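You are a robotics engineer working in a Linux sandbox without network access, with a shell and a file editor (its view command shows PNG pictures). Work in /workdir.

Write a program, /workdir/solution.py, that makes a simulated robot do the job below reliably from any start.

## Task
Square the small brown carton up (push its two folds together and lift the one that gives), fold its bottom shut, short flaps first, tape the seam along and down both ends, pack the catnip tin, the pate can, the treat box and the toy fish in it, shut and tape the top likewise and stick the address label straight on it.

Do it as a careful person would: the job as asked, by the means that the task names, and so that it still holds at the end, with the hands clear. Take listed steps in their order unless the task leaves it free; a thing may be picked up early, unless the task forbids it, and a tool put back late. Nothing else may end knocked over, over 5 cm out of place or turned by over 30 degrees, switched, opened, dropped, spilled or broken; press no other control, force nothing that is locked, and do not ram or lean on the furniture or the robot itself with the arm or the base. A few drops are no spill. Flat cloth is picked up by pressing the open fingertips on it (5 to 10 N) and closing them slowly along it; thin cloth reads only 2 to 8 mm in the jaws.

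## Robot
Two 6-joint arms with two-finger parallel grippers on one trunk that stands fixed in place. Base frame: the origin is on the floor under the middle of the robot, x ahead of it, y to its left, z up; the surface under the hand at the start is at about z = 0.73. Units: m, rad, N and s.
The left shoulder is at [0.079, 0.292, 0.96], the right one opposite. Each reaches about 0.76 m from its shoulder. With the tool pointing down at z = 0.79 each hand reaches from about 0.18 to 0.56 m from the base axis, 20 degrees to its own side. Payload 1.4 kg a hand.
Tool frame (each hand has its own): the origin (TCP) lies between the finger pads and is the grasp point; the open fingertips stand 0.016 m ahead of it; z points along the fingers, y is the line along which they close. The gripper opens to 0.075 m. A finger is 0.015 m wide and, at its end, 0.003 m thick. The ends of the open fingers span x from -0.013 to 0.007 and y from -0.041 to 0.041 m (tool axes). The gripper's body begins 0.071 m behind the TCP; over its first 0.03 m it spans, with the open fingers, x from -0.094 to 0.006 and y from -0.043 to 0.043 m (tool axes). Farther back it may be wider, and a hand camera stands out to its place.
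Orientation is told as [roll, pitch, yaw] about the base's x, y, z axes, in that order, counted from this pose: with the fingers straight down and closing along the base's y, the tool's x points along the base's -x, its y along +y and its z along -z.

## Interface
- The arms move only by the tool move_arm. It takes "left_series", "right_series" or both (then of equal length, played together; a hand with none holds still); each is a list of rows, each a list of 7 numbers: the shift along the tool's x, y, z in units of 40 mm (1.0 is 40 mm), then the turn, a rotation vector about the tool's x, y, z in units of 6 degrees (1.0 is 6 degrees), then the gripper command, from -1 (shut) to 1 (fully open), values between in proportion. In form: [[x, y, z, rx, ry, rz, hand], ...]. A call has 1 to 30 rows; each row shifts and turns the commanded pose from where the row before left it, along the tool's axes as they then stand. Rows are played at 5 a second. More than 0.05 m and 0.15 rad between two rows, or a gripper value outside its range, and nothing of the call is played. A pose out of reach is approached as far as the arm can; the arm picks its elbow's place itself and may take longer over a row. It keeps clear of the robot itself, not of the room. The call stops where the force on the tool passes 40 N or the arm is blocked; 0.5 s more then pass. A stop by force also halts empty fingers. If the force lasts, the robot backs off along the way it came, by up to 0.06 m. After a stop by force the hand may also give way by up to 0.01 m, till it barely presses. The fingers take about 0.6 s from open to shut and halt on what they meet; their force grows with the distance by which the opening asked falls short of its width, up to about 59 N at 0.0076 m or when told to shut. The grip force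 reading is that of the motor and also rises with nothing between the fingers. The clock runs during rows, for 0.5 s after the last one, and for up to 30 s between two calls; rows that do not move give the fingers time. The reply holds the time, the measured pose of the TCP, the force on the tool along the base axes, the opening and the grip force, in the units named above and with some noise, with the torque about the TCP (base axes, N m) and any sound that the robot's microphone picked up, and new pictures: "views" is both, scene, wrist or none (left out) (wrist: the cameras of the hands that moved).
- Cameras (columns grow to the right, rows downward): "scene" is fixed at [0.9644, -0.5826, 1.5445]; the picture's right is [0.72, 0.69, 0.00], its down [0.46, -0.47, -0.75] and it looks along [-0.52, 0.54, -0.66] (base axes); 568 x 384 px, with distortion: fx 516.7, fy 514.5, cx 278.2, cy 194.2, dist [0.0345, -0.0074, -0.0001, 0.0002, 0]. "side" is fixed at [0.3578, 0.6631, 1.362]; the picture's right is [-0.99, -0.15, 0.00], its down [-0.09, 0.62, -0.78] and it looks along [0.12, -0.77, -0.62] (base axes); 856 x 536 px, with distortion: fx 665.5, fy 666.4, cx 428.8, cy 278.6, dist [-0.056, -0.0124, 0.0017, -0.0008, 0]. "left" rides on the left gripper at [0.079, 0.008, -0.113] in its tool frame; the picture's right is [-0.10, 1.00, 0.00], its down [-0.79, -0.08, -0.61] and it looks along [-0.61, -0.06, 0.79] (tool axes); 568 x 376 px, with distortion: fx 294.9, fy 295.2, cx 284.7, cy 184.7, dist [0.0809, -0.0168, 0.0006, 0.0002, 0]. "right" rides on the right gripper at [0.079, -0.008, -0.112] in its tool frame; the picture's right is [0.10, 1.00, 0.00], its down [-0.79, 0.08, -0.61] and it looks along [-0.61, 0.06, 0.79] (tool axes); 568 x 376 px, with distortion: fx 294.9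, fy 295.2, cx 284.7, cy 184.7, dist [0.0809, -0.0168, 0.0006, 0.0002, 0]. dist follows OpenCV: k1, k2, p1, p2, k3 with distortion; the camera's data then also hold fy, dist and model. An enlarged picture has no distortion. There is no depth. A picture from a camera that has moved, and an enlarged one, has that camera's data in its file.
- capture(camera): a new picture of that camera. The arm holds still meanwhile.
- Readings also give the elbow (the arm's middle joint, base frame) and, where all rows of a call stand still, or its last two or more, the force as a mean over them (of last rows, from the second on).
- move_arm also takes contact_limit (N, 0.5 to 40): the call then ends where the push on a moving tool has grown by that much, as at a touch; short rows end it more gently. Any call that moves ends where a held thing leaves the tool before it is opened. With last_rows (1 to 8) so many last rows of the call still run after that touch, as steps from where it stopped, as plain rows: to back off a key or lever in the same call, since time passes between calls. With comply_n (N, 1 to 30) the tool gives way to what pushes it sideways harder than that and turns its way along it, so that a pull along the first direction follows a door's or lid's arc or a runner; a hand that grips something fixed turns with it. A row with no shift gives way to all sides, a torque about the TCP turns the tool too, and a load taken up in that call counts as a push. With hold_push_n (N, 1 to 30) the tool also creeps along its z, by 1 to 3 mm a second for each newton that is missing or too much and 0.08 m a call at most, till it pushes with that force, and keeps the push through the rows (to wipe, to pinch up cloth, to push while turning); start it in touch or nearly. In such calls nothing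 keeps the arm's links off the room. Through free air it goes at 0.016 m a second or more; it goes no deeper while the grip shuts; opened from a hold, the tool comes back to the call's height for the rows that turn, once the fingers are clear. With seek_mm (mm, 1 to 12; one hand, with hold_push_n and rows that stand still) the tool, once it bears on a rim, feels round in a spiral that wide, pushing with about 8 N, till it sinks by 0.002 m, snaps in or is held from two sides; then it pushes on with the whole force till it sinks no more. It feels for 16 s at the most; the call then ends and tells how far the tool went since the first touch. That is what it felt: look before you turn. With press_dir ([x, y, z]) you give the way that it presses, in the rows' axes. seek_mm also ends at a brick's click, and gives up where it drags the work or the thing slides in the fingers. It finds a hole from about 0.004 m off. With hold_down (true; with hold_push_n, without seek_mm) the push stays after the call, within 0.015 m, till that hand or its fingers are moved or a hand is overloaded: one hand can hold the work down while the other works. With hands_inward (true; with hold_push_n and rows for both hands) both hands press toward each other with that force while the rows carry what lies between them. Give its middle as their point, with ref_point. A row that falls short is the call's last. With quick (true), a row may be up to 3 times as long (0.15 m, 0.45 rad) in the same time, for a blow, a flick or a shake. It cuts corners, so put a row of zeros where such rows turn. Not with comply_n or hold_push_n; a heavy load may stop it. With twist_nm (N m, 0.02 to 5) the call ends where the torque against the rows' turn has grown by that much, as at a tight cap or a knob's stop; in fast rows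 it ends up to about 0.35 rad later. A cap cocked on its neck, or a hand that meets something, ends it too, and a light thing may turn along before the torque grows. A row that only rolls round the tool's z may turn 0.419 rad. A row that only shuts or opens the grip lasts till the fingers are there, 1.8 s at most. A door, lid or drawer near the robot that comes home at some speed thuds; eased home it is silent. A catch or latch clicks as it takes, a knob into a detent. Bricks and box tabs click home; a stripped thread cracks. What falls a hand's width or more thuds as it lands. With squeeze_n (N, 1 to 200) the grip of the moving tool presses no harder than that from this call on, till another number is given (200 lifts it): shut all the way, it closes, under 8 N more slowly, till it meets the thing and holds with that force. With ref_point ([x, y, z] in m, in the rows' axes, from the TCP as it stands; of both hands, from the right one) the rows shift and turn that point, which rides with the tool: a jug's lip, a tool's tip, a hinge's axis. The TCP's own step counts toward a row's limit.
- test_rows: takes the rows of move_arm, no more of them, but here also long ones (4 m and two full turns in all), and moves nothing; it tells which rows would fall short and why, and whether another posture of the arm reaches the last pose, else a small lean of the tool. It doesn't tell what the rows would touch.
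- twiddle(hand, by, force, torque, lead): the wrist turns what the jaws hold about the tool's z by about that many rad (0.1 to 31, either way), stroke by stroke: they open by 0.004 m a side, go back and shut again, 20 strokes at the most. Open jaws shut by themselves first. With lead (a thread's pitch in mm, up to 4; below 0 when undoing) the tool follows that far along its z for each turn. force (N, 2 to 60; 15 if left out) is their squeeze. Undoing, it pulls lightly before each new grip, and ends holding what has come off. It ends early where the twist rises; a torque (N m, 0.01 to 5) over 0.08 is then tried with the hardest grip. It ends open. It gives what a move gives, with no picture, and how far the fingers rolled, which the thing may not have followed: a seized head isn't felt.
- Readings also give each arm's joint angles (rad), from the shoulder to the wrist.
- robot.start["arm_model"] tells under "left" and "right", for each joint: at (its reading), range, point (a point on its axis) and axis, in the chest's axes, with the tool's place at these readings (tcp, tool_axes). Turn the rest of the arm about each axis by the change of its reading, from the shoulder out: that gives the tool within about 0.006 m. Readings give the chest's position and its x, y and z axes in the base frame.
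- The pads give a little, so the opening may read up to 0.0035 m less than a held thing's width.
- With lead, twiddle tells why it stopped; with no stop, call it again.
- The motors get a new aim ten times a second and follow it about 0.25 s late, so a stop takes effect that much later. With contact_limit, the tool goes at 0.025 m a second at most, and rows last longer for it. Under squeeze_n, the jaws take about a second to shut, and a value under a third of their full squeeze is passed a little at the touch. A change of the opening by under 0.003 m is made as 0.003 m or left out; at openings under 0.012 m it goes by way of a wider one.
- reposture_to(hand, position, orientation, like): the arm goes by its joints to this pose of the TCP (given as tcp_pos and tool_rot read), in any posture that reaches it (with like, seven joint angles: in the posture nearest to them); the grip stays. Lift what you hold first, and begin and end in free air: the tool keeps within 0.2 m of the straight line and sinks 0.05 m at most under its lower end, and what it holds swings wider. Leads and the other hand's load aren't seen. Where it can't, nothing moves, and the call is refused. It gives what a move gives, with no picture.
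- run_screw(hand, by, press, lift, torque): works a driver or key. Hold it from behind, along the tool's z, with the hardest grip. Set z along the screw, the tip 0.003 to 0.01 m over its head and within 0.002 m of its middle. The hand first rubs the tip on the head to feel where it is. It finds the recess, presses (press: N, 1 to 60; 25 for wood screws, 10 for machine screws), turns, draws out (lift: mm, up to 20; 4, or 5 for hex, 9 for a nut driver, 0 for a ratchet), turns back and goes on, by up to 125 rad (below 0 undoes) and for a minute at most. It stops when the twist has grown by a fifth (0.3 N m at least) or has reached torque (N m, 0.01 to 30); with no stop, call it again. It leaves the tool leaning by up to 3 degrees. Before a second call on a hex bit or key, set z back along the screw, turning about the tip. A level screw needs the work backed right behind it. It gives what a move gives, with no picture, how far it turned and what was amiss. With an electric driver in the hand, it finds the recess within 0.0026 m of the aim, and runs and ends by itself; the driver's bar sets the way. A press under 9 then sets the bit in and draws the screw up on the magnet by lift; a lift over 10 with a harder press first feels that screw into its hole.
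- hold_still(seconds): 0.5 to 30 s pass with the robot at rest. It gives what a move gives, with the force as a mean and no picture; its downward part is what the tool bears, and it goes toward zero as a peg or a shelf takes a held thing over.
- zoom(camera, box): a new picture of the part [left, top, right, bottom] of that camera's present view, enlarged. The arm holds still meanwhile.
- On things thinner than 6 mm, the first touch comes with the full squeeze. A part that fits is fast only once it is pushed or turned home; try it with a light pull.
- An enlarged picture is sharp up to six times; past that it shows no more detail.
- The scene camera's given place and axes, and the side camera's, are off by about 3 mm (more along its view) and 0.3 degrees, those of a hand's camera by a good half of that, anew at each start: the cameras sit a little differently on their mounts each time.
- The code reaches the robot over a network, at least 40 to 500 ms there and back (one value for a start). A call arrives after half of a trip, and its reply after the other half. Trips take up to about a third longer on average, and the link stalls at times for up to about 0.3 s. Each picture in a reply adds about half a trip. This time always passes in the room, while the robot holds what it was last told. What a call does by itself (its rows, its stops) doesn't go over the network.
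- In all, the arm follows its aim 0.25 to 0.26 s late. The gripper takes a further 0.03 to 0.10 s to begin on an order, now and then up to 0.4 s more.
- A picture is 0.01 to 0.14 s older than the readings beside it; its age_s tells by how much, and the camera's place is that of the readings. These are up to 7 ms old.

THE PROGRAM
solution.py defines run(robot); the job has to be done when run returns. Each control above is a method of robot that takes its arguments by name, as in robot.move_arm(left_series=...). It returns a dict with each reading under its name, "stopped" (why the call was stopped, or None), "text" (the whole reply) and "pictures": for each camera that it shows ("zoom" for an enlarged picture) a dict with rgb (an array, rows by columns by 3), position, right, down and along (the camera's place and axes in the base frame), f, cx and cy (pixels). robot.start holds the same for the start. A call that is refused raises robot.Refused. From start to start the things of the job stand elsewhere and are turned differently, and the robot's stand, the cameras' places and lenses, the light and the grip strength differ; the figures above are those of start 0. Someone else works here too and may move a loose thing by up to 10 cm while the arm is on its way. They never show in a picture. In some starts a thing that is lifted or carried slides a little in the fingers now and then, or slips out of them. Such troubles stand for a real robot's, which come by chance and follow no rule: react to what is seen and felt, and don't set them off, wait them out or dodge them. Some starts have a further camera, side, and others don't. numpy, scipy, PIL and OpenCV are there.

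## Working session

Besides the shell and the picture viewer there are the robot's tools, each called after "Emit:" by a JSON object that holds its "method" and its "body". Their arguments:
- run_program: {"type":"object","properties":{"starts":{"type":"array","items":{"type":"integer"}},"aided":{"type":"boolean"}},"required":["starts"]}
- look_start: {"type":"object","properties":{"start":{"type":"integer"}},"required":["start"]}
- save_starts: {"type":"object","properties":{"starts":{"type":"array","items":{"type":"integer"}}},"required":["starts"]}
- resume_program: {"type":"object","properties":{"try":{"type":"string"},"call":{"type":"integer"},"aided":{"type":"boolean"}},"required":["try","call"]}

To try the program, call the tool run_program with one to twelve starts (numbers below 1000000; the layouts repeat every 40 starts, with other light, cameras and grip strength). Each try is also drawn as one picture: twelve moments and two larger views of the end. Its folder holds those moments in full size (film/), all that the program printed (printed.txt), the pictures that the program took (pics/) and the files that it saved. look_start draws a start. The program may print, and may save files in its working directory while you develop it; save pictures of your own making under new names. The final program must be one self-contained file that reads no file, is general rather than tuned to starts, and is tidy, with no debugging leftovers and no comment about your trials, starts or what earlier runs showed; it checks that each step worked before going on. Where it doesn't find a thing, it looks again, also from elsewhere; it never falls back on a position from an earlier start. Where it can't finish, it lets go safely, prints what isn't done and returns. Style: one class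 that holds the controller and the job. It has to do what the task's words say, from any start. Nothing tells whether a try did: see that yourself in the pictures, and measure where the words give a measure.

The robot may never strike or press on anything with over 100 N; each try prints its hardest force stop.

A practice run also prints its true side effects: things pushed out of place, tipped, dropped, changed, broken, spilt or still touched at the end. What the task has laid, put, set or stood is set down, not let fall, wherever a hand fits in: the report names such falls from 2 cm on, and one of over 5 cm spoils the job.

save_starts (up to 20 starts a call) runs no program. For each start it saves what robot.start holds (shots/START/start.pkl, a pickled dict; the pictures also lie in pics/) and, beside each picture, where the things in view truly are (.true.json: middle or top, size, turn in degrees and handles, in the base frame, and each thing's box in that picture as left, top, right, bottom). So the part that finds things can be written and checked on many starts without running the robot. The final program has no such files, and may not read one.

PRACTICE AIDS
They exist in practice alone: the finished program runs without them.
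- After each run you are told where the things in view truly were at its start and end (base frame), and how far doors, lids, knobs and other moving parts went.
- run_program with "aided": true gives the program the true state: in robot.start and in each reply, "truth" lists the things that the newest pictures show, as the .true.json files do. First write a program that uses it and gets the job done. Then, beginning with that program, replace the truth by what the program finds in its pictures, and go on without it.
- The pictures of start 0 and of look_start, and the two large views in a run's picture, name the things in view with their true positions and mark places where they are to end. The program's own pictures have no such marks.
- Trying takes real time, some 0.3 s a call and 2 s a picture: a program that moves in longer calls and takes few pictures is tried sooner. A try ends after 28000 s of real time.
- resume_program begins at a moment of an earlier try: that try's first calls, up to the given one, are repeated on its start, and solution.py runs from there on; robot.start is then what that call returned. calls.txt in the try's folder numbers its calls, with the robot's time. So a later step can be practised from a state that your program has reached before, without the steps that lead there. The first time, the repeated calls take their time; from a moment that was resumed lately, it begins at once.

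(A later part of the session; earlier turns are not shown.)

```bash
cd /workdir && cat dev/devlib.py
```

```text
import pickle, base64, zlib, traceback
np.set_printoptions(precision=3, suppress=True, linewidth=220)
import os; MOCK=os.getcwd().startswith('/tmp/mock')
PATIENCE=3
DATA=[]; QUIET=False
class Tap:
    """Counts calls, logs them, keeps the newest truth."""
    def __init__(s, robot): s.r=robot; s.start=robot.start; s.Refused=robot.Refused; s.n=0; s.truth={}; s.log=[]; s.owner=None; s.t=0; s.shots=dict.fromkeys(HANDS,0); s.cartons={}
    def __getattr__(s, name):
        def f(**k):
            r=getattr(s.r,name)(**k); s.n+=1; s.t=r.get('time',s.t)
            if r.get('pictures'):
                for t in r.get('truth') or []: s.truth[t['name']]=dict(t,call=s.n)
                for h in HANDS: s.shots[h]+=h in r['pictures']
                C={t['name'].replace('small brown carton','').strip():t for t in r.get('truth') or []}
                if sum(k.endswith(('flap','wall')) for k in C)>=4: s.cartons,s.carton_call=C,s.n
            o=s.owner
            if 'time' in r: s.log.append(dict(n=s.n,r={a:b for a,b in r.items() if a not in('pictures','truth')},cmd=dict(o.command),goal=dict(o.goal),drift=dict(o.drift),moved=[h for h in HANDS if h+'_series' in k]))
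            odd=[l for l in r.get('text','').split('\n') if not l.startswith(('time','stops so far','left_','right_','chest','left joints allow','right joints allow','heard: rip')) and 'of its own' not in l and l.strip()]
            if odd and name!='capture': o.note('TEXT',' | '.join(odd)[:400])
            return r
        return f
class Dev(Packer):
    def __init__(s, robot):
        s.out=open('notes.txt','w'); tap=Tap(robot); tap.owner=s
        if STATE:
            s.__dict__.update(pickle.loads(zlib.decompress(base64.b64decode(STATE)))); s.robot=tap; tap.n=s.calls; s.reply=s.reply if MOCK else robot.start
        else: Packer.__init__(s,tap)
    def note(s,*a):
        a=[[round(float(y),2) if isinstance(y,float) else y for y in x] if isinstance(x,(list,tuple)) else x for x in a]
        print('[%d %.0fs]'%(s.robot.n,s.robot.t),*[round(float(x),4) if isinstance(x,float) else x for x in a],file=s.out,flush=True)
        if MOCK and a and isinstance(a[0],str) and a[0] in('near','RANGE','pick','travel','TROUBLE'): print(' ',s.robot.n,*a)
    def mark(s,name):
        s.reply=s.robot.hold_still(seconds=0.5); s.calls=s.robot.n
        d={k:v for k,v in s.__dict__.items() if k not in('robot','out')}; d['pictures']=[]; d['lens']={h:{k:v for k,v in p.items() if k not in('rgb','layers')} for h,p in s.lens.items()}
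        pickle.dump(d,open('ck_%s.pkl'%name,'wb'))
    def w(s,*p): return vec(*p)+s.off
    def record(s,kind,arg,pics):
        meta=[dict({k:v for k,v in p.items() if k not in('rgb','layers')},hidden=cv2.imencode('.png',p['hidden'].astype(np.uint8))[1]) for p in pics]
        for p in pics: cv2.imwrite('w_%s_%d.jpg'%p['id'],p['rgb'][:,:,::-1],[cv2.IMWRITE_JPEG_QUALITY,96,cv2.IMWRITE_JPEG_SAMPLING_FACTOR,cv2.IMWRITE_JPEG_SAMPLING_FACTOR_444])
        DATA.append(dict(kind=kind,arg=arg,pics=meta,n=s.robot.n,state=pickle.loads(pickle.dumps({k:getattr(s,k,None) for k in('things','shear','flaps','carried','front','side','end','step','mount')})),here={h:s.here(h) for h in HANDS}))
    def snap(s,name,at=None,size=0.5,cams=('scene','side')):
        cams=[c for c in (cams if len(cams)>1 else ('side','scene')) if c in s.robot.start['pictures']][:len(cams)]
        for c in cams:
            if at is None: p=s.robot.capture(camera=c)['pictures'][c]
            else:
                if not hasattr(s,'fixed'): s.fixed={}
                if c not in s.fixed:
                    p=s.robot.capture(camera=c)['pictures'][c]; s.fixed[c]=dict(p,pose=stated_pose(p),rgb=None,shape=p['rgb'].shape)
                p=s.fixed[c]; u,v=project(p,vec(*at)); H,W=p['shape'][:2]; r=min(W/2,p['f']*size/2/np.linalg.norm(p['pose'][:3,3]-at))
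                u=np.clip(u,r,W-r); v=np.clip(v,r*H/W,H-r*H/W)
                p=s.robot.zoom(camera=c,box=[int(u-r),int(v-r*H/W),int(u+r),int(v+r*H/W)])['pictures']['zoom']
            cv2.imwrite('s%04d_%s_%s.jpg'%(s.robot.n,name,c),p['rgb'][:,:,::-1])
        s.tell(name,len(cams))
    def tell(s,name,back=2):
        T={k:t for k,t in s.robot.truth.items() if t['call']>s.robot.n-back}; o=[]
        for k,t in sorted(T.items()):
            k=k.replace('small brown carton','').strip()
            if 'now' in t: o.append('%s=%.0f'%(''.join(x[0] for x in k.split()[:2]),t['now']))
            elif k in getattr(s,'watch',('','red tape gun')) or k not in('','red tape gun','inside','catnip tin','pate can','treat box','toy fish','address label','label feeder'): o.append('%s%s y%s t%s'%(k,t.get('centre'),t.get('yaw'),t.get('tilt')))
        s.note('SNAP',name,' '.join(o))
    def jaws(s,h): return .05 if MOCK else Packer.jaws(s,h)
    def here(s,h): return s.aim(h) if MOCK else Packer.here(s,h)
    def troubled(s,c):
        s.note('TROUBLE',c,' < '.join(x.split()[-1] for x in re.findall(r'line \d+, in \w+',traceback.format_exc())[::-1])); s.snap('trouble',(.45,.05,.85),.8,('scene',))
        s.troubles=getattr(s,'troubles',0)+('not where it was' not in c and 'not in the hand' not in c)
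        if s.troubles>=PATIENCE: raise KeyError('too much trouble')
    def send(s,tracks,*a,**o):
        W={}
        for h in tracks:
            q=min(tracks[h],key=joint_margin)
            if joint_margin(q)<0: s.note('RANGE',h,q.round(2))
        if MOCK and hasattr(s,'solids'):
            for i in range(len(next(iter(tracks.values())))):
                A={h:s.balls(h,tracks[h][i] if h in tracks else None) for h in HANDS}
                W['arms']=min(W.get('arms',1),gap_between(*A.values()))
                for h in tracks:
                    for k,b in s.solids.items():
                        if k!='carton': W[h+' '+k]=min(W.get(h+' '+k,1),ball_gaps(A[h][12:HAND_BALLS] if k=='table' or k in GRIPPED or s.label_hold else A[h],stacked(b)).min())
            W={k:round(v*1000) for k,v in W.items() if v<.001}
            if W: s.note('near',W)
        Packer.send(s,tracks,*a,**o)
    def keep(s,name,p): pickle.dump(p,open('p_%s.pkl'%name,'wb')); return p
    def err(s,name,*hands):
        for h in hands:
            A,B=s.here(h),s.aim(h); s.note(name,h,'tip',apply(A,TIP*Z),'err mm',((apply(A,TIP*Z)-apply(B,TIP*Z))*1000).round(1),'deg',np.degrees(rotvec(A[:3,:3]@B[:3,:3].T)).round(1),'F',s.reply[h+'_contact_force'],'open',s.reply[h+'_opening'])
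def run(robot):
    s=Truthful(robot)
    try: experiment(s)
    except Exception:
        s.note('FAIL',' < '.join(re.findall(r'line \d+, in \w+',traceback.format_exc())[::-1]),traceback.format_exc().strip().split('\n')[-1]); s.err('end',*HANDS); s.snap('end',(.45,.05,.85),.8)
        if MOCK: print(traceback.format_exc()[-900:])
    s.note('END'); pickle.dump(s.robot.log,open('log.pkl','wb')); pickle.dump(DATA,open('data.pkl','wb'))
def truths(s,since,key=None):
    get=lambda:{k.replace('small brown carton','').strip():t for k,t in s.robot.truth.items() if t['call']>since}
    if (key not in get()) if key else sum(k.endswith(('flap','wall')) for k in get())<4: s.robot.capture(camera='scene')
    return get()
def carton_truth(s,T):
    th=[t['now'] if k!='back wall' else 180-t['now'] for k,t in T.items() if k.endswith('wall')]; th=np.radians(th[0] if th else 90); c,n,t=np.cos(th),np.sin(th),.00175
    W=dict(front=vec(0,0,0),left=vec(.105-.075*c+t*n,.075*n+t*(1+c),0),right=vec(-.105-.075*c-t*n,.075*n+t*(1-c),0),back=vec(-.15*c,.15*n+2*t,0)); m=sum(W.values())/4; P=[];Q=[]
    for k,e in T.items():
        a=(k or 'front wall').split()
        if a[-1]=='wall': P.append(W[a[0]]-m); Q.append(e['centre'])
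        if a[-1]=='flap': P.append(W[a[0]]-m+Z*(1 if a[1]=='top' else -1)*(.0507 if a[0] in('front','back') else .047)); Q.append(e['pivot'])
    P,Q=np.array(P),np.array(Q); R=Rotation.align_vectors(Q-Q.mean(0),P-P.mean(0))[0].as_matrix()
    K=pose(s.w(*(Q.mean(0)-R@P.mean(0))),R); A={k.replace('small brown carton ',''):t for k,t in s.robot.truth.items()}
    F=np.radians([[A.get('%s %s flap'%(a,e),{}).get('now',0) for a in ('front','left','back','right')] for e in ('top','bottom')])
    if s.end=='bottom': K,F=K@pose(R=rot(np.pi*Y)),F[::-1,[0,3,2,1]]
    else: th=np.pi-th; F[1]=np.pi/2
    old=s.things.get(CARTON,pose(R=np.stack([-Y,Z,-X],1)))
    if (K[2,1]<0 if th<.3 else np.trace(K[:3,:2].T@old[:3,:2])<0): K,F=K@level(0,0,0,np.pi),np.roll(F,2,axis=1)
    return K,th,F
def thing_truth(s,name,t):
    yaw=np.radians(t['yaw'])
    if name==GUN: return level(*s.w(*t['handles'][0]),yaw)
    if name==FEEDER: return level(*s.w(*t['centre']),yaw+np.pi/2)@inverse(ON_FEEDER)
    old=yaw_of(s.things[name]) if name in s.things else 0
    return level(*s.w(*t['centre'][:2],t['foot_top_z'][0]),old if name in ROUND else yaw if name==FISH else old+wrap(yaw+np.pi/2-old,np.pi))
KEY={GUN:'red tape gun',FEEDER:LABEL}
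class Truthful(Dev):
    """perception drives; in aided runs it is compared with the truth and overruled where it is far off"""
    def attempt(s,f,*a):
        n=s.robot.n
        if MOCK: return None
        if 'truth' not in s.robot.start: return f(s,*a) and None
        try: f(s,*a)
        except Trouble as e: s.note('BAD',str(e))
        return n
    def check(s,name,n):
        if n is None: return
        k=KEY.get(name,name); T=truths(s,n,k)
        if k not in T: return s.note('no truth',name)
        G=thing_truth(s,name,T[k]); P=s.things.get(name,np.eye(4)); d,a=apart(G,P); bad=d>.006 or a>.1
        for r in DATA:
            if r['n']>n: r.setdefault('truth',{}).setdefault(name,G)
        if bad or d>.003 or a>.04: s.note('BAD' if bad else 'off',name,((P-G)[:3,3]*1000).round(),round(np.degrees(a),1),'tilt',T[k]['tilt'])
        if bad:
            s.remember(name,G)
            if name==FEEDER: s.remember(LABEL,G@ON_FEEDER)
    def check_carton(s,n):
        if n is None: return
        if not MOCK and s.robot.carton_call<getattr(s,'touched',0): return s.note('no truth')
        K,th,F=carton_truth(s,truths(s,n) if MOCK else s.robot.cartons); P=s.things.get(CARTON,np.eye(4)); d,a=apart(K,P); e=max(d/.006,a/.05,abs(th-s.shear)/.09,abs(F-s.flaps)[0].max()/.14*(K[2,2]>.5))
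        for r in DATA:
            if r['n']>n: r.setdefault('truth',{}).setdefault(CARTON,(K,th,F))
        if e>.5: s.note('BAD' if e>1 else 'off','carton',K[:3,3],'yaw %.0f up %.2f shear %.0f'%(np.degrees(yaw_of(K)),K[2,2],np.degrees(th)),np.degrees(F).round().astype(int).ravel())
        if e>1: s.shear,s.flaps=th,F; s.remember(CARTON,K)
        s.carton_seen=True
    def park(s,*hands):
        for h in hands:
            if not MOCK and 'truth' in s.robot.start and CARTON in s.things and np.linalg.norm(s.aim(h)[:3,3]-s.things[CARTON][:3,3])<.33 and s.step>1:
                s.touched=s.robot.n-4; s.robot.capture(camera='scene')
            Dev.park(s,h)
    def survey(s):
        s.end='bottom'; s.off=np.zeros(3)
        if MOCK:
            s.turn_joints(left=PARKED,right=PARKED*MIRROR[RIGHT]); s.opening={h:0. for h in HANDS}; s.lens={h:s.look(h) for h in HANDS}; n=0; L=s.robot.start['layout']; s.front,s.side=L['front'],L['side']; s.remember(CARD,L['card']); s.solids['table']=[(pose((s.front+.415,s.side-.725,MAT-.02)),vec(.44,.735,.02))]
        else: n=s.attempt(Dev.survey)
        if n is None: return
        if not MOCK: s.off=np.median([s.things[k][:3,3]-s.robot.truth[k]['centre'] for k in SIZE if k in s.things],0)*(1,1,0); s.note('offset',s.off,s.grid_shift)
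        for name in (FEEDER,GUN,*SIZE): s.check(name,n)
        s.gun_home=s.things[GUN]; s.check_carton(n)
    def see(s,name,hand): s.check(name,s.attempt(Dev.see,name,hand))
    def find(s,name,near):
        if s.gun_home is None: return Dev.find(s,name,near)
        s.check(name,s.attempt(Dev.find,name,near))
    def see_carton(s):
        if not s.carton_seen:
            if MOCK: s.park(*[h for h in HANDS if h not in s.carried])
            s.check_carton(s.attempt(Dev.see_carton))
        s.carton_seen=True; return True
    def see_gun_in_hand(s):
        G=s.carried[LEFT][1]; n=s.attempt(Dev.see_gun_in_hand)
        if n is None: return
        t=truths(s,n,'red tape gun')['red tape gun']; a,b=apply(G@inverse(s.here(LEFT)),[s.w(*t['handles'][0]),s.w(*t['centre'])]); ang=-np.arctan2((b-a)[2],(b-a)[0])
        M=pose(a*[1,0,1],rot(ang*Y)); P=G@inverse(s.carried[LEFT][1]); DATA[-1]['truth']=pose(a,rot(ang*Y))
        s.note('grip true',round(np.degrees(ang),1),(a*1000).round(),'seen',np.degrees(rotvec(P[:3,:3])[1]).round(1),(P[:3,3]*1000).round())
        if np.linalg.norm(apply(M,ROLLER)-apply(P,ROLLER))>.006: s.carried[LEFT]=GUN,inverse(M)@G
    def see_tape(s):
        return MOCK or Dev.see_tape(s) or 'truth' in s.robot.start and s.robot.truth['small brown carton front %s flap'%s.end]['now']>85 and not s.note('BAD tape')
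    def see_label(s):
        if MOCK: s.see_carton(); return s.things[LABEL][2,3]>.82
        return Dev.see_label(s)
```

```bash
cd /workdir && cat src/00_head.py src/85_label.py src/80_tape.py
```

```text
"""Erect, tape, pack, close and label a small carton with two soft arms.

All places are in a frame fixed to the grid of the cutting mat; it is square to the base frame and
within a few millimetres of it. The grid also calibrates the arms and the cameras.
"""
import contextlib
import itertools
import re

import cv2
import numpy as np
from scipy.optimize import least_squares, nnls
from scipy.spatial.distance import cdist
from scipy.spatial.transform import Rotation

LEFT, RIGHT = HANDS = ("left", "right")
SIGN = {LEFT: 1.0, RIGHT: -1.0}
OTHER = {LEFT: RIGHT, RIGHT: LEFT}
X, Y, Z = np.eye(3)
DOWN = np.diag([-1.0, 1.0, -1.0])

# Arm. The joints are azimuth, shoulder, elbow, wrist pitch, wrist yaw and roll.
UPPER_ARM, FOREARM, FOREARM_BEND, WRIST = 0.264, 0.25224, 0.24017, 0.074
WRIST_TO_TCP = np.array([0.0439, 0.0, 0.1663])
JOINT_LOW = np.array([-2.5, -1.53, 0.38, -1.53, -1.53, -2.05])
JOINT_HIGH = np.array([2.5, 2.05, 3.05, 1.53, 1.53, 2.05])
JOINT_REACH = np.array([0.5, 0.5, 0.4, 0.27, 0.2, 0.12])
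MIRROR = {LEFT: np.ones(6), RIGHT: np.array([-1.0, 1, 1, 1, -1, -1])}
PARKED = np.array([0.32, -0.21, 1.32, 1.33, -0.89, -1.84])  # out of the way, with the camera on the work
EASY_MARGIN, EASY_GAP = 0.2, 0.02
STIFFNESS = np.array([80.0, 80.0, 80.0, 10.0, 10.0, 10.0])
FRICTION = np.array([0.0058, 0.005, 0.0025, 0.0095, 0.012, 0.011])  # rad of lag with no load
FRICTION_PER_NM = np.array([0.002, 0.0019, 0.0023, 0.006, 0.005, 0.005])
SAG = np.array([0.0, -0.0006, 0.0, -0.003, -0.0045, 0.0])
BACKLASH = np.array([0.0031, 0.0015, 0.0012, 0.0013, 0.0008, 0.0012])
FLEX = np.array([0.0007, 0.0007, 0.0006, 0.008, 0.01, 0.01])
TWIST_LIMIT = 0.15  # the readings follow the arm's base error only up to this change of a joint
TIP, FULL_OPENING = 0.016, 0.075
LINK_RADIUS, LINK_BERTH = 0.042, 0.03
FINGER_BALLS = 0.001 * np.array([
    (-1, 1, 12, 4), (-3, 1, 1, 7), (-2, 4, -18, 8), (-13, 4, -20, 8), (-5, 9, -42, 11), (-26, 8, -47, 11),
    (-7, 19, -66, 14), (-45, 19, -67, 13), (-82, 18, -69, 11)])
BODY_BALLS = 0.001 * np.array([
    (-3, 43, -79, 13), (-3, -43, -79, 13), (-85, 43, -79, 13), (-85, -43, -79, 13), (-8, 0, -83, 15),
    (-80, 0, -92, 19), (-44, 35, -81, 13), (-44, -35, -81, 13),
    (-44, 0, -105, 33), (-44, 0, -138, 32), (-44, 0, -170, 33), (25, 5, -118, 9), (58, 7, -123, 9), (92, 9, -130, 18)])
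HAND_BALLS, LINK_BALLS = 2 * len(FINGER_BALLS) + len(BODY_BALLS), 13
SURVEY = np.array([  # postures of the left arm for looking over the bench; the right arm mirrors them
    (-0.5, 0.7, 1.0, 1.4, 0.3, -0.4), (-0.3, 0.9, 0.6, 1.3, -0.5, -0.4), (-0.1, 0.0, 2.3, 0.3, -0.5, 0.5),
    (-0.2, -0.1, 2.4, 0.2, -0.2, 0.3), (-0.1, 0.5, 1.8, 0.1, -0.7, -0.8), (-0.1, 0.7, 1.4, 1.3, -1.1, -1.6),
    (0.3, 0.7, 1.5, 1.3, -1.0, -1.3), (0.2, 0.7, 1.3, 1.4, -0.4, -1.4), (-0.5, 0.9, 0.9, 1.4, 0.5, 1.5),
    (-0.4, 0.8, 0.9, 1.3, 0.2, 1.8), (-0.7, 0.2, 2.2, 0.6, 0.8, 1.6), (-0.7, 0.0, 2.5, 0.0, 0.5, 1.8)])
LOOKING_RANGE = (-1.0, -0.5, 0.6, 0.2, -1.2, -1.85), (1.0, 1.0, 2.6, 1.35, 1.2, 1.85)

# Bench.
MAT, GRID = 0.732, 0.05
WORK_CENTRE = np.array([0.45, 0.0, 0.85])

# Carton.
CARTON = "carton"
LENGTH, WIDTH, BOARD, FLAP, SLOT = 0.21, 0.15, 0.0035, 0.076, 0.002
LONG_HINGE, SHORT_HINGE = 0.0507, 0.047
FLAT, HALF_OPEN, SQUARE = 0.035, 0.55, np.pi / 2
LONG, SHORT = 0, 1
UPRIGHT, UPTURNED, ON_LONG_WALL, ON_SHORT_WALL = STANCES = range(4)
SPRING_BACK, SETTING = 0.59, 6  # a crease keeps this part of the angle at which it is held for so many seconds
FLAP_SQUEEZE = 25
FOLD_OPENING = {LEFT: 0.0, RIGHT: 0.0093}
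FOLD_FORCE = (0.21, 0.35, 0.52, 0.79, 1.05, 1.31, 1.57, 1.83), (18, 15, 12, 9, 7, 6, 5, 4)  # by the walls' angle
# Where the arms like to have the carton for each step: a spot, and headings of its length.
SQUARING_PLACE = (0.44, 0.03), (-1.57, -1.37, -1.77, -2.0)
CREASING_PLACE = (0.4, 0.0), (1.57, 1.37, 1.77)
TAPING_PLACE = (0.4, 0.05), (0.4, 0.55, 0.28)
PACKING_PLACE = (0.41, -0.02), (-0.9, -0.75, -1.05, -0.55)

# Goods, each in a frame at the middle of its foot with x along its length.
TIN, CAN, BOX, FISH = "catnip tin", "pate can", "treat box", "toy fish"
SIZE = {TIN: (0.048, 0.048, 0.036), CAN: (0.053, 0.053, 0.03), BOX: (0.075, 0.045, 0.032), FISH: (0.074, 0.034, 0.022)}
# Their places along and across the carton leave the short flaps room to be creased. Then come the way that each
# slides up to its neighbour, and the tool's tilt.
STOWAGE = {FISH: (0.053, -0.031, 0, 0.3), BOX: (-0.016, -0.031, 0.013, 0.15),
           TIN: (-0.025, 0.032, 0.003, 0.15), CAN: (0.028, 0.032, -0.011, 0.15)}
PACKING_LEAN, SPREADING = 0.22, (-0.25, -0.55, -0.85, -1.1)
ROUND = TIN, CAN
SOFT_SQUEEZE, HOVER = 10, 0.06

# Tape gun, in a frame at the middle of its handle with x toward the roller and z along the roll's axis.
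GUN = "tape gun"
ROLL, ROLLER, ROLLER_RADIUS = np.array([0.13, 0.027, 0]), np.array([0.238, -0.033, 0]), 0.012
GUN_BALANCE, GUN_HEIGHT = np.array([0.108, 0.015, 0]), 0.029
GUN_BALLS = 0.001 * np.array([(-45, 0, 0, 17), (-15, 0, 0, 17), (110, 7, 0, 34), (150, 7, 0, 34), (110, 47, 0, 34),
                              (150, 47, 0, 34), (195, -5, 0, 28), (232, -25, 14, 20), (232, -25, -14, 20)])

# The seam's frame lies on the middle of the closed end. The roller's way is counted from there.
SEAM = np.array([[1, 0, 0, 0], [0, 1, 0, 0], [0, 0, 1, LONG_HINGE + BOARD / 2], [0, 0, 0, 1]])
SEAM_END = LENGTH / 2 + BOARD
HANDOVER, CORNER, TAPE_RUN = -0.05, SEAM_END + ROLLER_RADIUS * SQUARE / 2, 0.18
ROUND_CORNER = np.array([-0.02, -0.012, 0.008, 0.02, 0.035, 0.05])  # stations, and the forces on the roller there
ROLLER_PRESS, ROLLER_DRIVE = (5, 2, 0.3, 2, 5, 5), (0.5, 0.5, 1.5, 1.5, 0.8, 0.5)

LABEL, FEEDER, CARD = "address label", "label feeder", "instruction card"
WEIGHT = {TIN: 0.3, CAN: 0.8, BOX: 0.4, FISH: 0.1, GUN: 4.0, LABEL: 0.0}
LABEL_ASIDE, LABEL_HOLDS = 0.03, ((0.043, 0), (0.015, 0), (-0.012, 0))
HELD_BALLS = {GUN: GUN_BALLS, LABEL: np.array([(x, y, -0.01 - x / 3, 0.02) for x in (0, 0.04) for y in (-0.02, 0.02)])}
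GRIPPED = {GUN: 0.022, LABEL: 0.0, **{name: size[1] for name, size in SIZE.items()}}
PARTS = {  # boxes that cover a thing: middle and half size
    **{name: [((0, 0, size[2] / 2), np.divide(size, 2))] for name, size in SIZE.items()},
    GUN: [((0.005, 0, 0), (0.065, 0.011, 0.015)), (ROLL, (0.053, 0.053, 0.029)), ((0.218, -0.015, 0), (0.033, 0.03, 0.029))],
    LABEL: [((0, 0, 0), (0.057, 0.038, 0.001))],
    FEEDER: [((0, 0, 0.037), (0.059, 0.06, 0.037))],
    CARD: [((0.015 + 0.03 * step, 0, 0.03 + 0.06 * step), (0.015, 0.21, 0.03)) for step in range(5)]}
ON_FEEDER = np.array([[1, 0, 0, -0.025], [0, 1, 0, 0], [0, 0, 1, 0.075], [0, 0, 0, 1]])

# Pictures. Colours are ranges of hue and saturation and a least value, once the mat has been given its usual tint.
DIRECTIONS, MAT_TINT = 12, np.array([0.72, 1.0, 0.885])
GLIMPSED, RECOGNISED, CERTAIN = 0.38, 0.46, 0.61
COLOURS = {"board": ((15, 70), (0.15, 0.9), 0), "tape": ((18, 45), (0.52, 1), 0),
           "red": ((-15, 15), (0.4, 1), 0), "orange": ((12, 30), (0.5, 1), 0),
           "cyan": ((173, 200), (0.4, 1), 0), "purple": ((205, 340), (0.1, 1), 0),
           "green": ((55, 142), (0.12, 1), 0), "steel": ((0, 360), (0, 0.2), 60),
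           "white": ((0, 360), (0, 0.2), 130), "slate": ((0, 360), (0, 0.22), 0)}

    # ------------------------------------------------------------ the label

    def laying_plan(self, hand, skew, flip, least=-np.inf):
        """How easily a hand lays the label on a long flap; its pitch, the place, and how the other hand presses."""
        boxes, helper, styles = self.boxes(LABEL, *SIZE), OTHER[hand], {}
        places = [self.things[CARTON] @ SEAM @ level(0, side * LABEL_ASIDE, 0, yaw) for side in (-1, 1) for yaw in (0, np.pi)]
        self.opening = {h: 0.0 for h in HANDS}

        def rate(floor, pitch, index):
            floor, laid = max(least, floor), places[index] @ label_grasp(skew, pitch, flip)
            ease = self.ease(hand, hovering(shifted(laid, 0.015 * Z)), boxes, least=floor)
            if ease <= floor:
                return ease
            arms = [self.balls(hand, self.posture(hand, laid))]
            rating, styles[pitch, index] = self.best(
                lambda low, *p: self.ease(helper, dabs(places[index], LABEL_HOLDS[::2], *p)[::3], boxes, arms, max(floor, low)),
                (0.3, 0.5, 0.7, 0.9), np.arange(0, 6.2, 0.3), (0, 0.8, -0.8, 1.6, -1.6), enough=0.7)
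            return min(ease, rating)

        ease, (pitch, index) = self.best(rate, (0.45, 0.6), range(4), enough=0.55)
        return ease, pitch, inverse(self.things[CARTON]) @ places[index], styles.get((pitch, index))

    def take_label(self):
        """Pinch the end of the label that overhangs the feeder, and lift it off."""
        if not self.label_waits():
            self.find(FEEDER, self.things[FEEDER][:3, 3])
        label, boxes = self.things[LABEL], self.boxes(LABEL)

        def plan(pitch, skew, flip):
            T = shifted(label @ label_grasp(skew, pitch, flip), -0.003 * Z)
            return [shifted(T, -0.04 * heading(yaw_of(label) + skew)), T, shifted(T, 0.09 * Z)]

        def rate(least, pitch, skew, flip, hand):
            self.opening[hand] = 0.05
            ease = self.ease(hand, plan(pitch, skew, flip), boxes, least=least)
            return ease if ease <= least else min(ease, self.laying_plan(hand, skew, flip, least)[0])

        ease, (*picks, hand) = self.best(rate, (0.15, 0.3, 0.45, 0.6), (0, 0.3, -0.3, 0.6, -0.6, 0.9, -0.9), (1, -1),
                                         (RIGHT, LEFT), enough=0.5)
        self.note("pick", "label", round(ease, 2), picks, hand)  #dev
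        require(ease > 0, "no arm can take the label")
        self.label_hold = hand, *picks[1:], *self.laying_plan(hand, *picks[1:])[1:]
        self.opening[hand] = 0.05
        before, on, above = plan(*picks)
        self.reach(hand, before, 0.003)
        self.move(0.03, **{hand: on})
        self.settle(hand, within=0.003, tries=2)
        self.snap("take", label[:3, 3], .25); self.err("take", hand)  #dev
        self.grip(**{hand: 0.0})
        self.carried[hand] = LABEL, label_grasp(picks[1], 0, picks[2])
        del self.solids[LABEL]
        self.move(0.05, **{hand: above})

    def lay_label(self):
        """Lay the label down from its far end, and hold it there while the finger is drawn from under it."""
        if not self.carried:
            self.see_carton()
            self.take_label()
        self.see_carton()
        hand, skew, flip, pitch, place, style = self.label_hold
        helper, place = OTHER[hand], self.things[CARTON] @ place
        laid = place @ label_grasp(skew, pitch, flip)
        arc = [shifted(laid, 0.1 * place[:3, :3] @ vec(1 - np.cos(slope), 0, np.sin(slope))) for slope in np.linspace(pitch + 0.15, 0, 5)]
        self.note("pick", "lay", pitch, place[:3, 3], style)  #dev
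        self.reach(hand, shifted(arc[0], 0.03 * Z), 0.0015)
        self.snap("hang", place[:3, 3], .3)  #dev
        self.move(0.04, **{hand: arc})
        self.snap("laid", place[:3, 3], .3); self.err("laid", hand)  #dev
        holding = dabs(place, LABEL_HOLDS, *style)
        self.reach(helper, shifted(holding[0], 0.03 * Z))
        self.move(0.05, **{helper: holding[:-1]})
        self.snap("held", place[:3, 3], .3); self.err("held", *HANDS)  #dev
        del self.carried[hand]
        self.opening[hand] = 0.014
        self.move(0.015, **{hand: [shifted(laid, 0.005 * Z), shifted(laid, 0.003 * Z - 0.035 * place[:3, 0])]})
        self.snap("out", place[:3, 3], .3); self.err("out", hand)  #dev
        self.move(**{hand: shifted(laid, 0.06 * Z - 0.08 * place[:3, 0])})
        self.move(0.06, **{helper: holding[-1]})
        self.things[LABEL], self.label_laid = place, True

    def smooth_label(self):
        """Press all of the label on."""
        place, boxes = self.things[LABEL], self.boxes(CARTON, LABEL, *SIZE)
        spots = list(itertools.product((-0.043, -0.015, 0.015, 0.043), (-0.022, 0.022)))
        self.opening = {h: 0.0 for h in HANDS}
        ease, (*style, hand) = self.best(lambda least, *p: self.ease(p[-1], dabs(place, spots, *p[:-1])[::3], boxes, least=least),
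                                         (0.3, 0.5, 0.7), np.arange(0, 6.2, 0.4), (0,), HANDS, enough=0.7)
        require(ease > 0, "no arm can press the label on")
        way = dabs(place, spots, *style)
        self.reach(hand, shifted(way[0], 0.02 * Z))
        self.move(0.06, **{hand: way})
        self.label_pressed = True

    def stick_label(self):
        self.achieve(lambda: self.label_laid and (self.see_label() or not self.label_waits()), self.lay_label)
        self.achieve(lambda: self.label_pressed, self.smooth_label)
        require(self.see_label(), "the label has come off")
        askew = np.degrees(abs(wrap(yaw_of(self.things[LABEL]) - yaw_of(self.things[CARTON]), np.pi)))
        require(askew < 8, f"the label is {askew:.0f} degrees askew")

    # ------------------------------------------------------------ taping

    def take_gun(self, grasp):
        self.opening[LEFT] = 0.05
        self.pick_up(LEFT, GUN, grasp)

    def lay_gun(self, T):
        """See to it that the gun lies at T."""
        def is_there():
            distance, angle = apart(self.things[GUN] @ pose(ROLL), T @ pose(ROLL))
            return distance < 0.015 and angle < 0.12

        def plan(tilt):
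            return [*hovering(self.things[GUN] @ gun_grasp(False, tilt)), *hovering(T @ gun_grasp(False, tilt))]

        def carry():
            self.take_gun(gun_grasp(False, *self.pick(LEFT, plan, (0.3, 0.15, 0.45, 0), but=(GUN,), enough=0.4)))
            self.put_down(LEFT, T)
            self.see(GUN, LEFT)

        self.achieve(is_there, carry, park=False)

    def turn_gun(self):
        """Lay the gun across the mat's left edge, where the hand can grip it either way round."""
        self.opening[LEFT] = 0.05

        def rest(ahead, yaw):
            return level(self.front + ahead, self.side - 0.065, MAT + GUN_HEIGHT, yaw) @ pose(-ROLL)

        self.gun_rest = rest(*self.pick(LEFT, lambda *p: [T for flipped in (False, True) for T in hovering(rest(*p) @ gun_grasp(flipped))],
                                        (0.08, 0.11, 0.14, 0.17), np.arange(-1.9, -0.6, 0.1), but=(GUN,), enough=0.7))
        self.lay_gun(self.gun_rest)

    def taping_plan(self, K, least=-np.inf):
        """How easily the carton at K is taped, and where the right hand holds it: first on the seam, then beside it."""
        seam, boxes = K @ SEAM, self.boxes(CARTON, GUN, *SIZE)
        _, grasp = self.carried.get(LEFT, (GUN, gun_grasp(True)))
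        poses = [seam @ gun_at(run)[0] @ grasp for run in (-TAPE_RUN, -CORNER, HANDOVER, 0.03, CORNER, TAPE_RUN)]
        with self.as_if_holding(LEFT, GUN, grasp):
            ease = self.ease(LEFT, poses, boxes, least=least)
            if ease <= least:
                return ease, []
            arms = [self.balls(LEFT, self.posture(LEFT, T)) for T in poses]
        holds = []
        for opening, passing, choices in ((0.04, arms[2:], ((0, 0.03, -0.03), (-0.06,), (1.3, 1.57, 1.05), (0.8, 0.95, 0.6))),
                                          (FULL_OPENING, arms[:3], ((0.055, 0.04), (0,), (0.8, 0.96, 1.1, 1.22), (0.8, 0.95)))):
            self.opening[RIGHT] = opening
            rating, picks = self.best(lambda least, *p: self.ease(RIGHT, hovering(seam @ press_pose(*p), 0.02), boxes, passing, least),
                                      *choices, enough=0.8)
            ease, holds = min(ease, rating), [picks] + holds
        return ease, holds

    def taping_ease(self, K, least):
        return self.taping_plan(K, least)[0]

    def roller_run(self, seam):
        """How far the roller has come along its way, and how far it is beside the seam."""
        x, y, z = apply(inverse(seam) @ self.here(LEFT) @ inverse(self.carried[LEFT][1]), ROLLER)
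        return np.sign(x) * (min(abs(x), CORNER) + max(0, 0.009 - z)), y

    def roll(self, seam, runs):
        """Roll the gun over these stations, pressing lightly until it is round a corner."""
        grasp, sounds = self.carried[LEFT][1], ""
        roller = apply(inverse(grasp), ROLLER)
        for run in runs:
            (T, normal), (reached, aside) = gun_at(run), self.roller_run(seam)
            past = min(run, reached + 0.015) - np.sign(run) * CORNER
            press, drive = (np.interp(past, ROUND_CORNER, forces) for forces in (ROLLER_PRESS, ROLLER_DRIVE))
            self.push[LEFT] = seam[:3, :3] @ (drive * np.cross(Y, normal) - press * normal), roller
            aimed = apply(inverse(seam) @ self.aim(LEFT), roller)[1]
            self.move(0.04, left=seam @ shifted(T, np.clip(aimed - aside / 2, -0.02, 0.02) * Y) @ grasp)
            sounds += str(self.reply.get("heard"))
            self.note("roll", round(run * 1000), (1000 * apply(inverse(seam) @ self.here(LEFT), roller)).round(), self.reply.get("heard")); sounds += "rip" * MOCK  #dev
            require("snap" not in sounds, "the tape has torn")
            require(abs(self.roller_run(seam)[0] - run) < 0.045, "the roller has left its way")
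        self.check_hold(LEFT)
        require("rip" in sounds, "the tape does not stick")
        require(self.roller_run(seam)[0] > runs[-1] - 0.018, "the roller is stuck")

    def tape_seam(self):
        """Hold the long flaps down and run the gun up the near end, along the seam and down the far end."""
        self.taped = False
        self.see_carton()
        if self.flaps[0, LONG::2].min() > 1.2:
            self.flaps[0, LONG::2], self.carton_seen = 1.3, False
            self.see_carton()
        if self.flaps[0, LONG::2].max() < 1.2:
            self.bring_carton(self.taping_ease, *TAPING_PLACE)
        if apart(self.things[GUN], self.gun_rest)[0] > 0.03:
            self.lay_gun(self.gun_rest)
        self.take_gun(gun_grasp(True))
        seam = self.carton_frame(X) @ SEAM
        self.reach(LEFT, seam @ shifted(gun_at(-CORNER)[0], vec(-0.035, 0.07, 0.07)) @ gun_grasp(True))
        self.see_gun_in_hand()
        self.see_carton()
        require(apart(seam, self.things[CARTON] @ SEAM)[0] < 0.02, "the carton is not where it was")
        seam, grasp = self.things[CARTON] @ SEAM, self.carried[LEFT][1]
        ease, (first, second) = self.taping_plan(self.things[CARTON])
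        self.note("pick", "tape", round(ease, 2), first, second)  #dev

        def hold(picks, up=0.0):
            return shifted(seam @ press_pose(*picks), up * Z)

        def gun(run, off, up=0.0, tilt=None):
            T, normal = gun_at(run, tilt)
            return seam @ shifted(T, off * normal + up * Z) @ grasp

        across_seam = self.pick(RIGHT, lambda *picks: [hold(picks), hold(picks, 0.07)], (first[0], 0.02, 0), (0,), (0.8, 0.96),
                                (first[3], 1.1), but=(CARTON,), enough=0.3)
        self.reach(RIGHT, hold(across_seam, 0.07))
        self.move(right=hold(across_seam, 0.045))
        self.push[RIGHT] = -14 * Z, TIP * Z
        self.move(0.04, right=[hold(across_seam), hold(first)])
        self.move(left=[gun(-TAPE_RUN, 0.02, 0.09), gun(-TAPE_RUN, 0.01)])
        self.err("hold", RIGHT)  #dev
        require(abs(self.lag(RIGHT)[2]) < 0.018, "the long flaps do not close")
        self.settle(LEFT, point=apply(inverse(grasp), ROLLER), within=0.003, tries=3)
        self.push[LEFT] = 2.5 * seam[:3, 0], apply(inverse(grasp), ROLLER)
        self.move(0.02, left=gun(-TAPE_RUN, 0))
        self.roll(seam, [-TAPE_RUN, -0.168, -0.153, *(ROUND_CORNER - CORNER), HANDOVER])

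        del self.push[RIGHT]
        self.opening[RIGHT] = 0.04
        self.move(0.08, right=[hold(first, 0.03), hold(second, 0.03)])
        self.push[RIGHT] = -13 * Z, TIP * Z
        self.move(0.04, right=hold(second))
        self.flaps[0, LONG::2] = SQUARE
        self.remember(CARTON, self.things[CARTON])
        self.roll(seam, [-0.02, 0.01, 0.04, 0.06, 0.08, *(ROUND_CORNER + CORNER), TAPE_RUN])

        self.push[LEFT] = -2 * seam[:3, 0], apply(inverse(grasp), ROLLER)
        for tilt in (0.67, 0.59, 0.51, 0.43, 0.35):
            self.move(0.04, left=gun(TAPE_RUN, 0, tilt=tilt))
            if "snap" in str(self.reply.get("heard")):
                break
        self.note("cut", tilt, self.reply.get("heard"))  #dev
        del self.push[LEFT]
        self.move(0.06, left=[gun(TAPE_RUN, 0.02, 0, tilt), gun(TAPE_RUN, 0.02, 0.09, tilt)])
        self.push.clear()
        self.move(right=hold(second, 0.03))
        self.taped = True

    def tape_end(self):
        self.taped = False
        self.achieve(lambda: self.taped and self.see_tape(), self.tape_seam)
```

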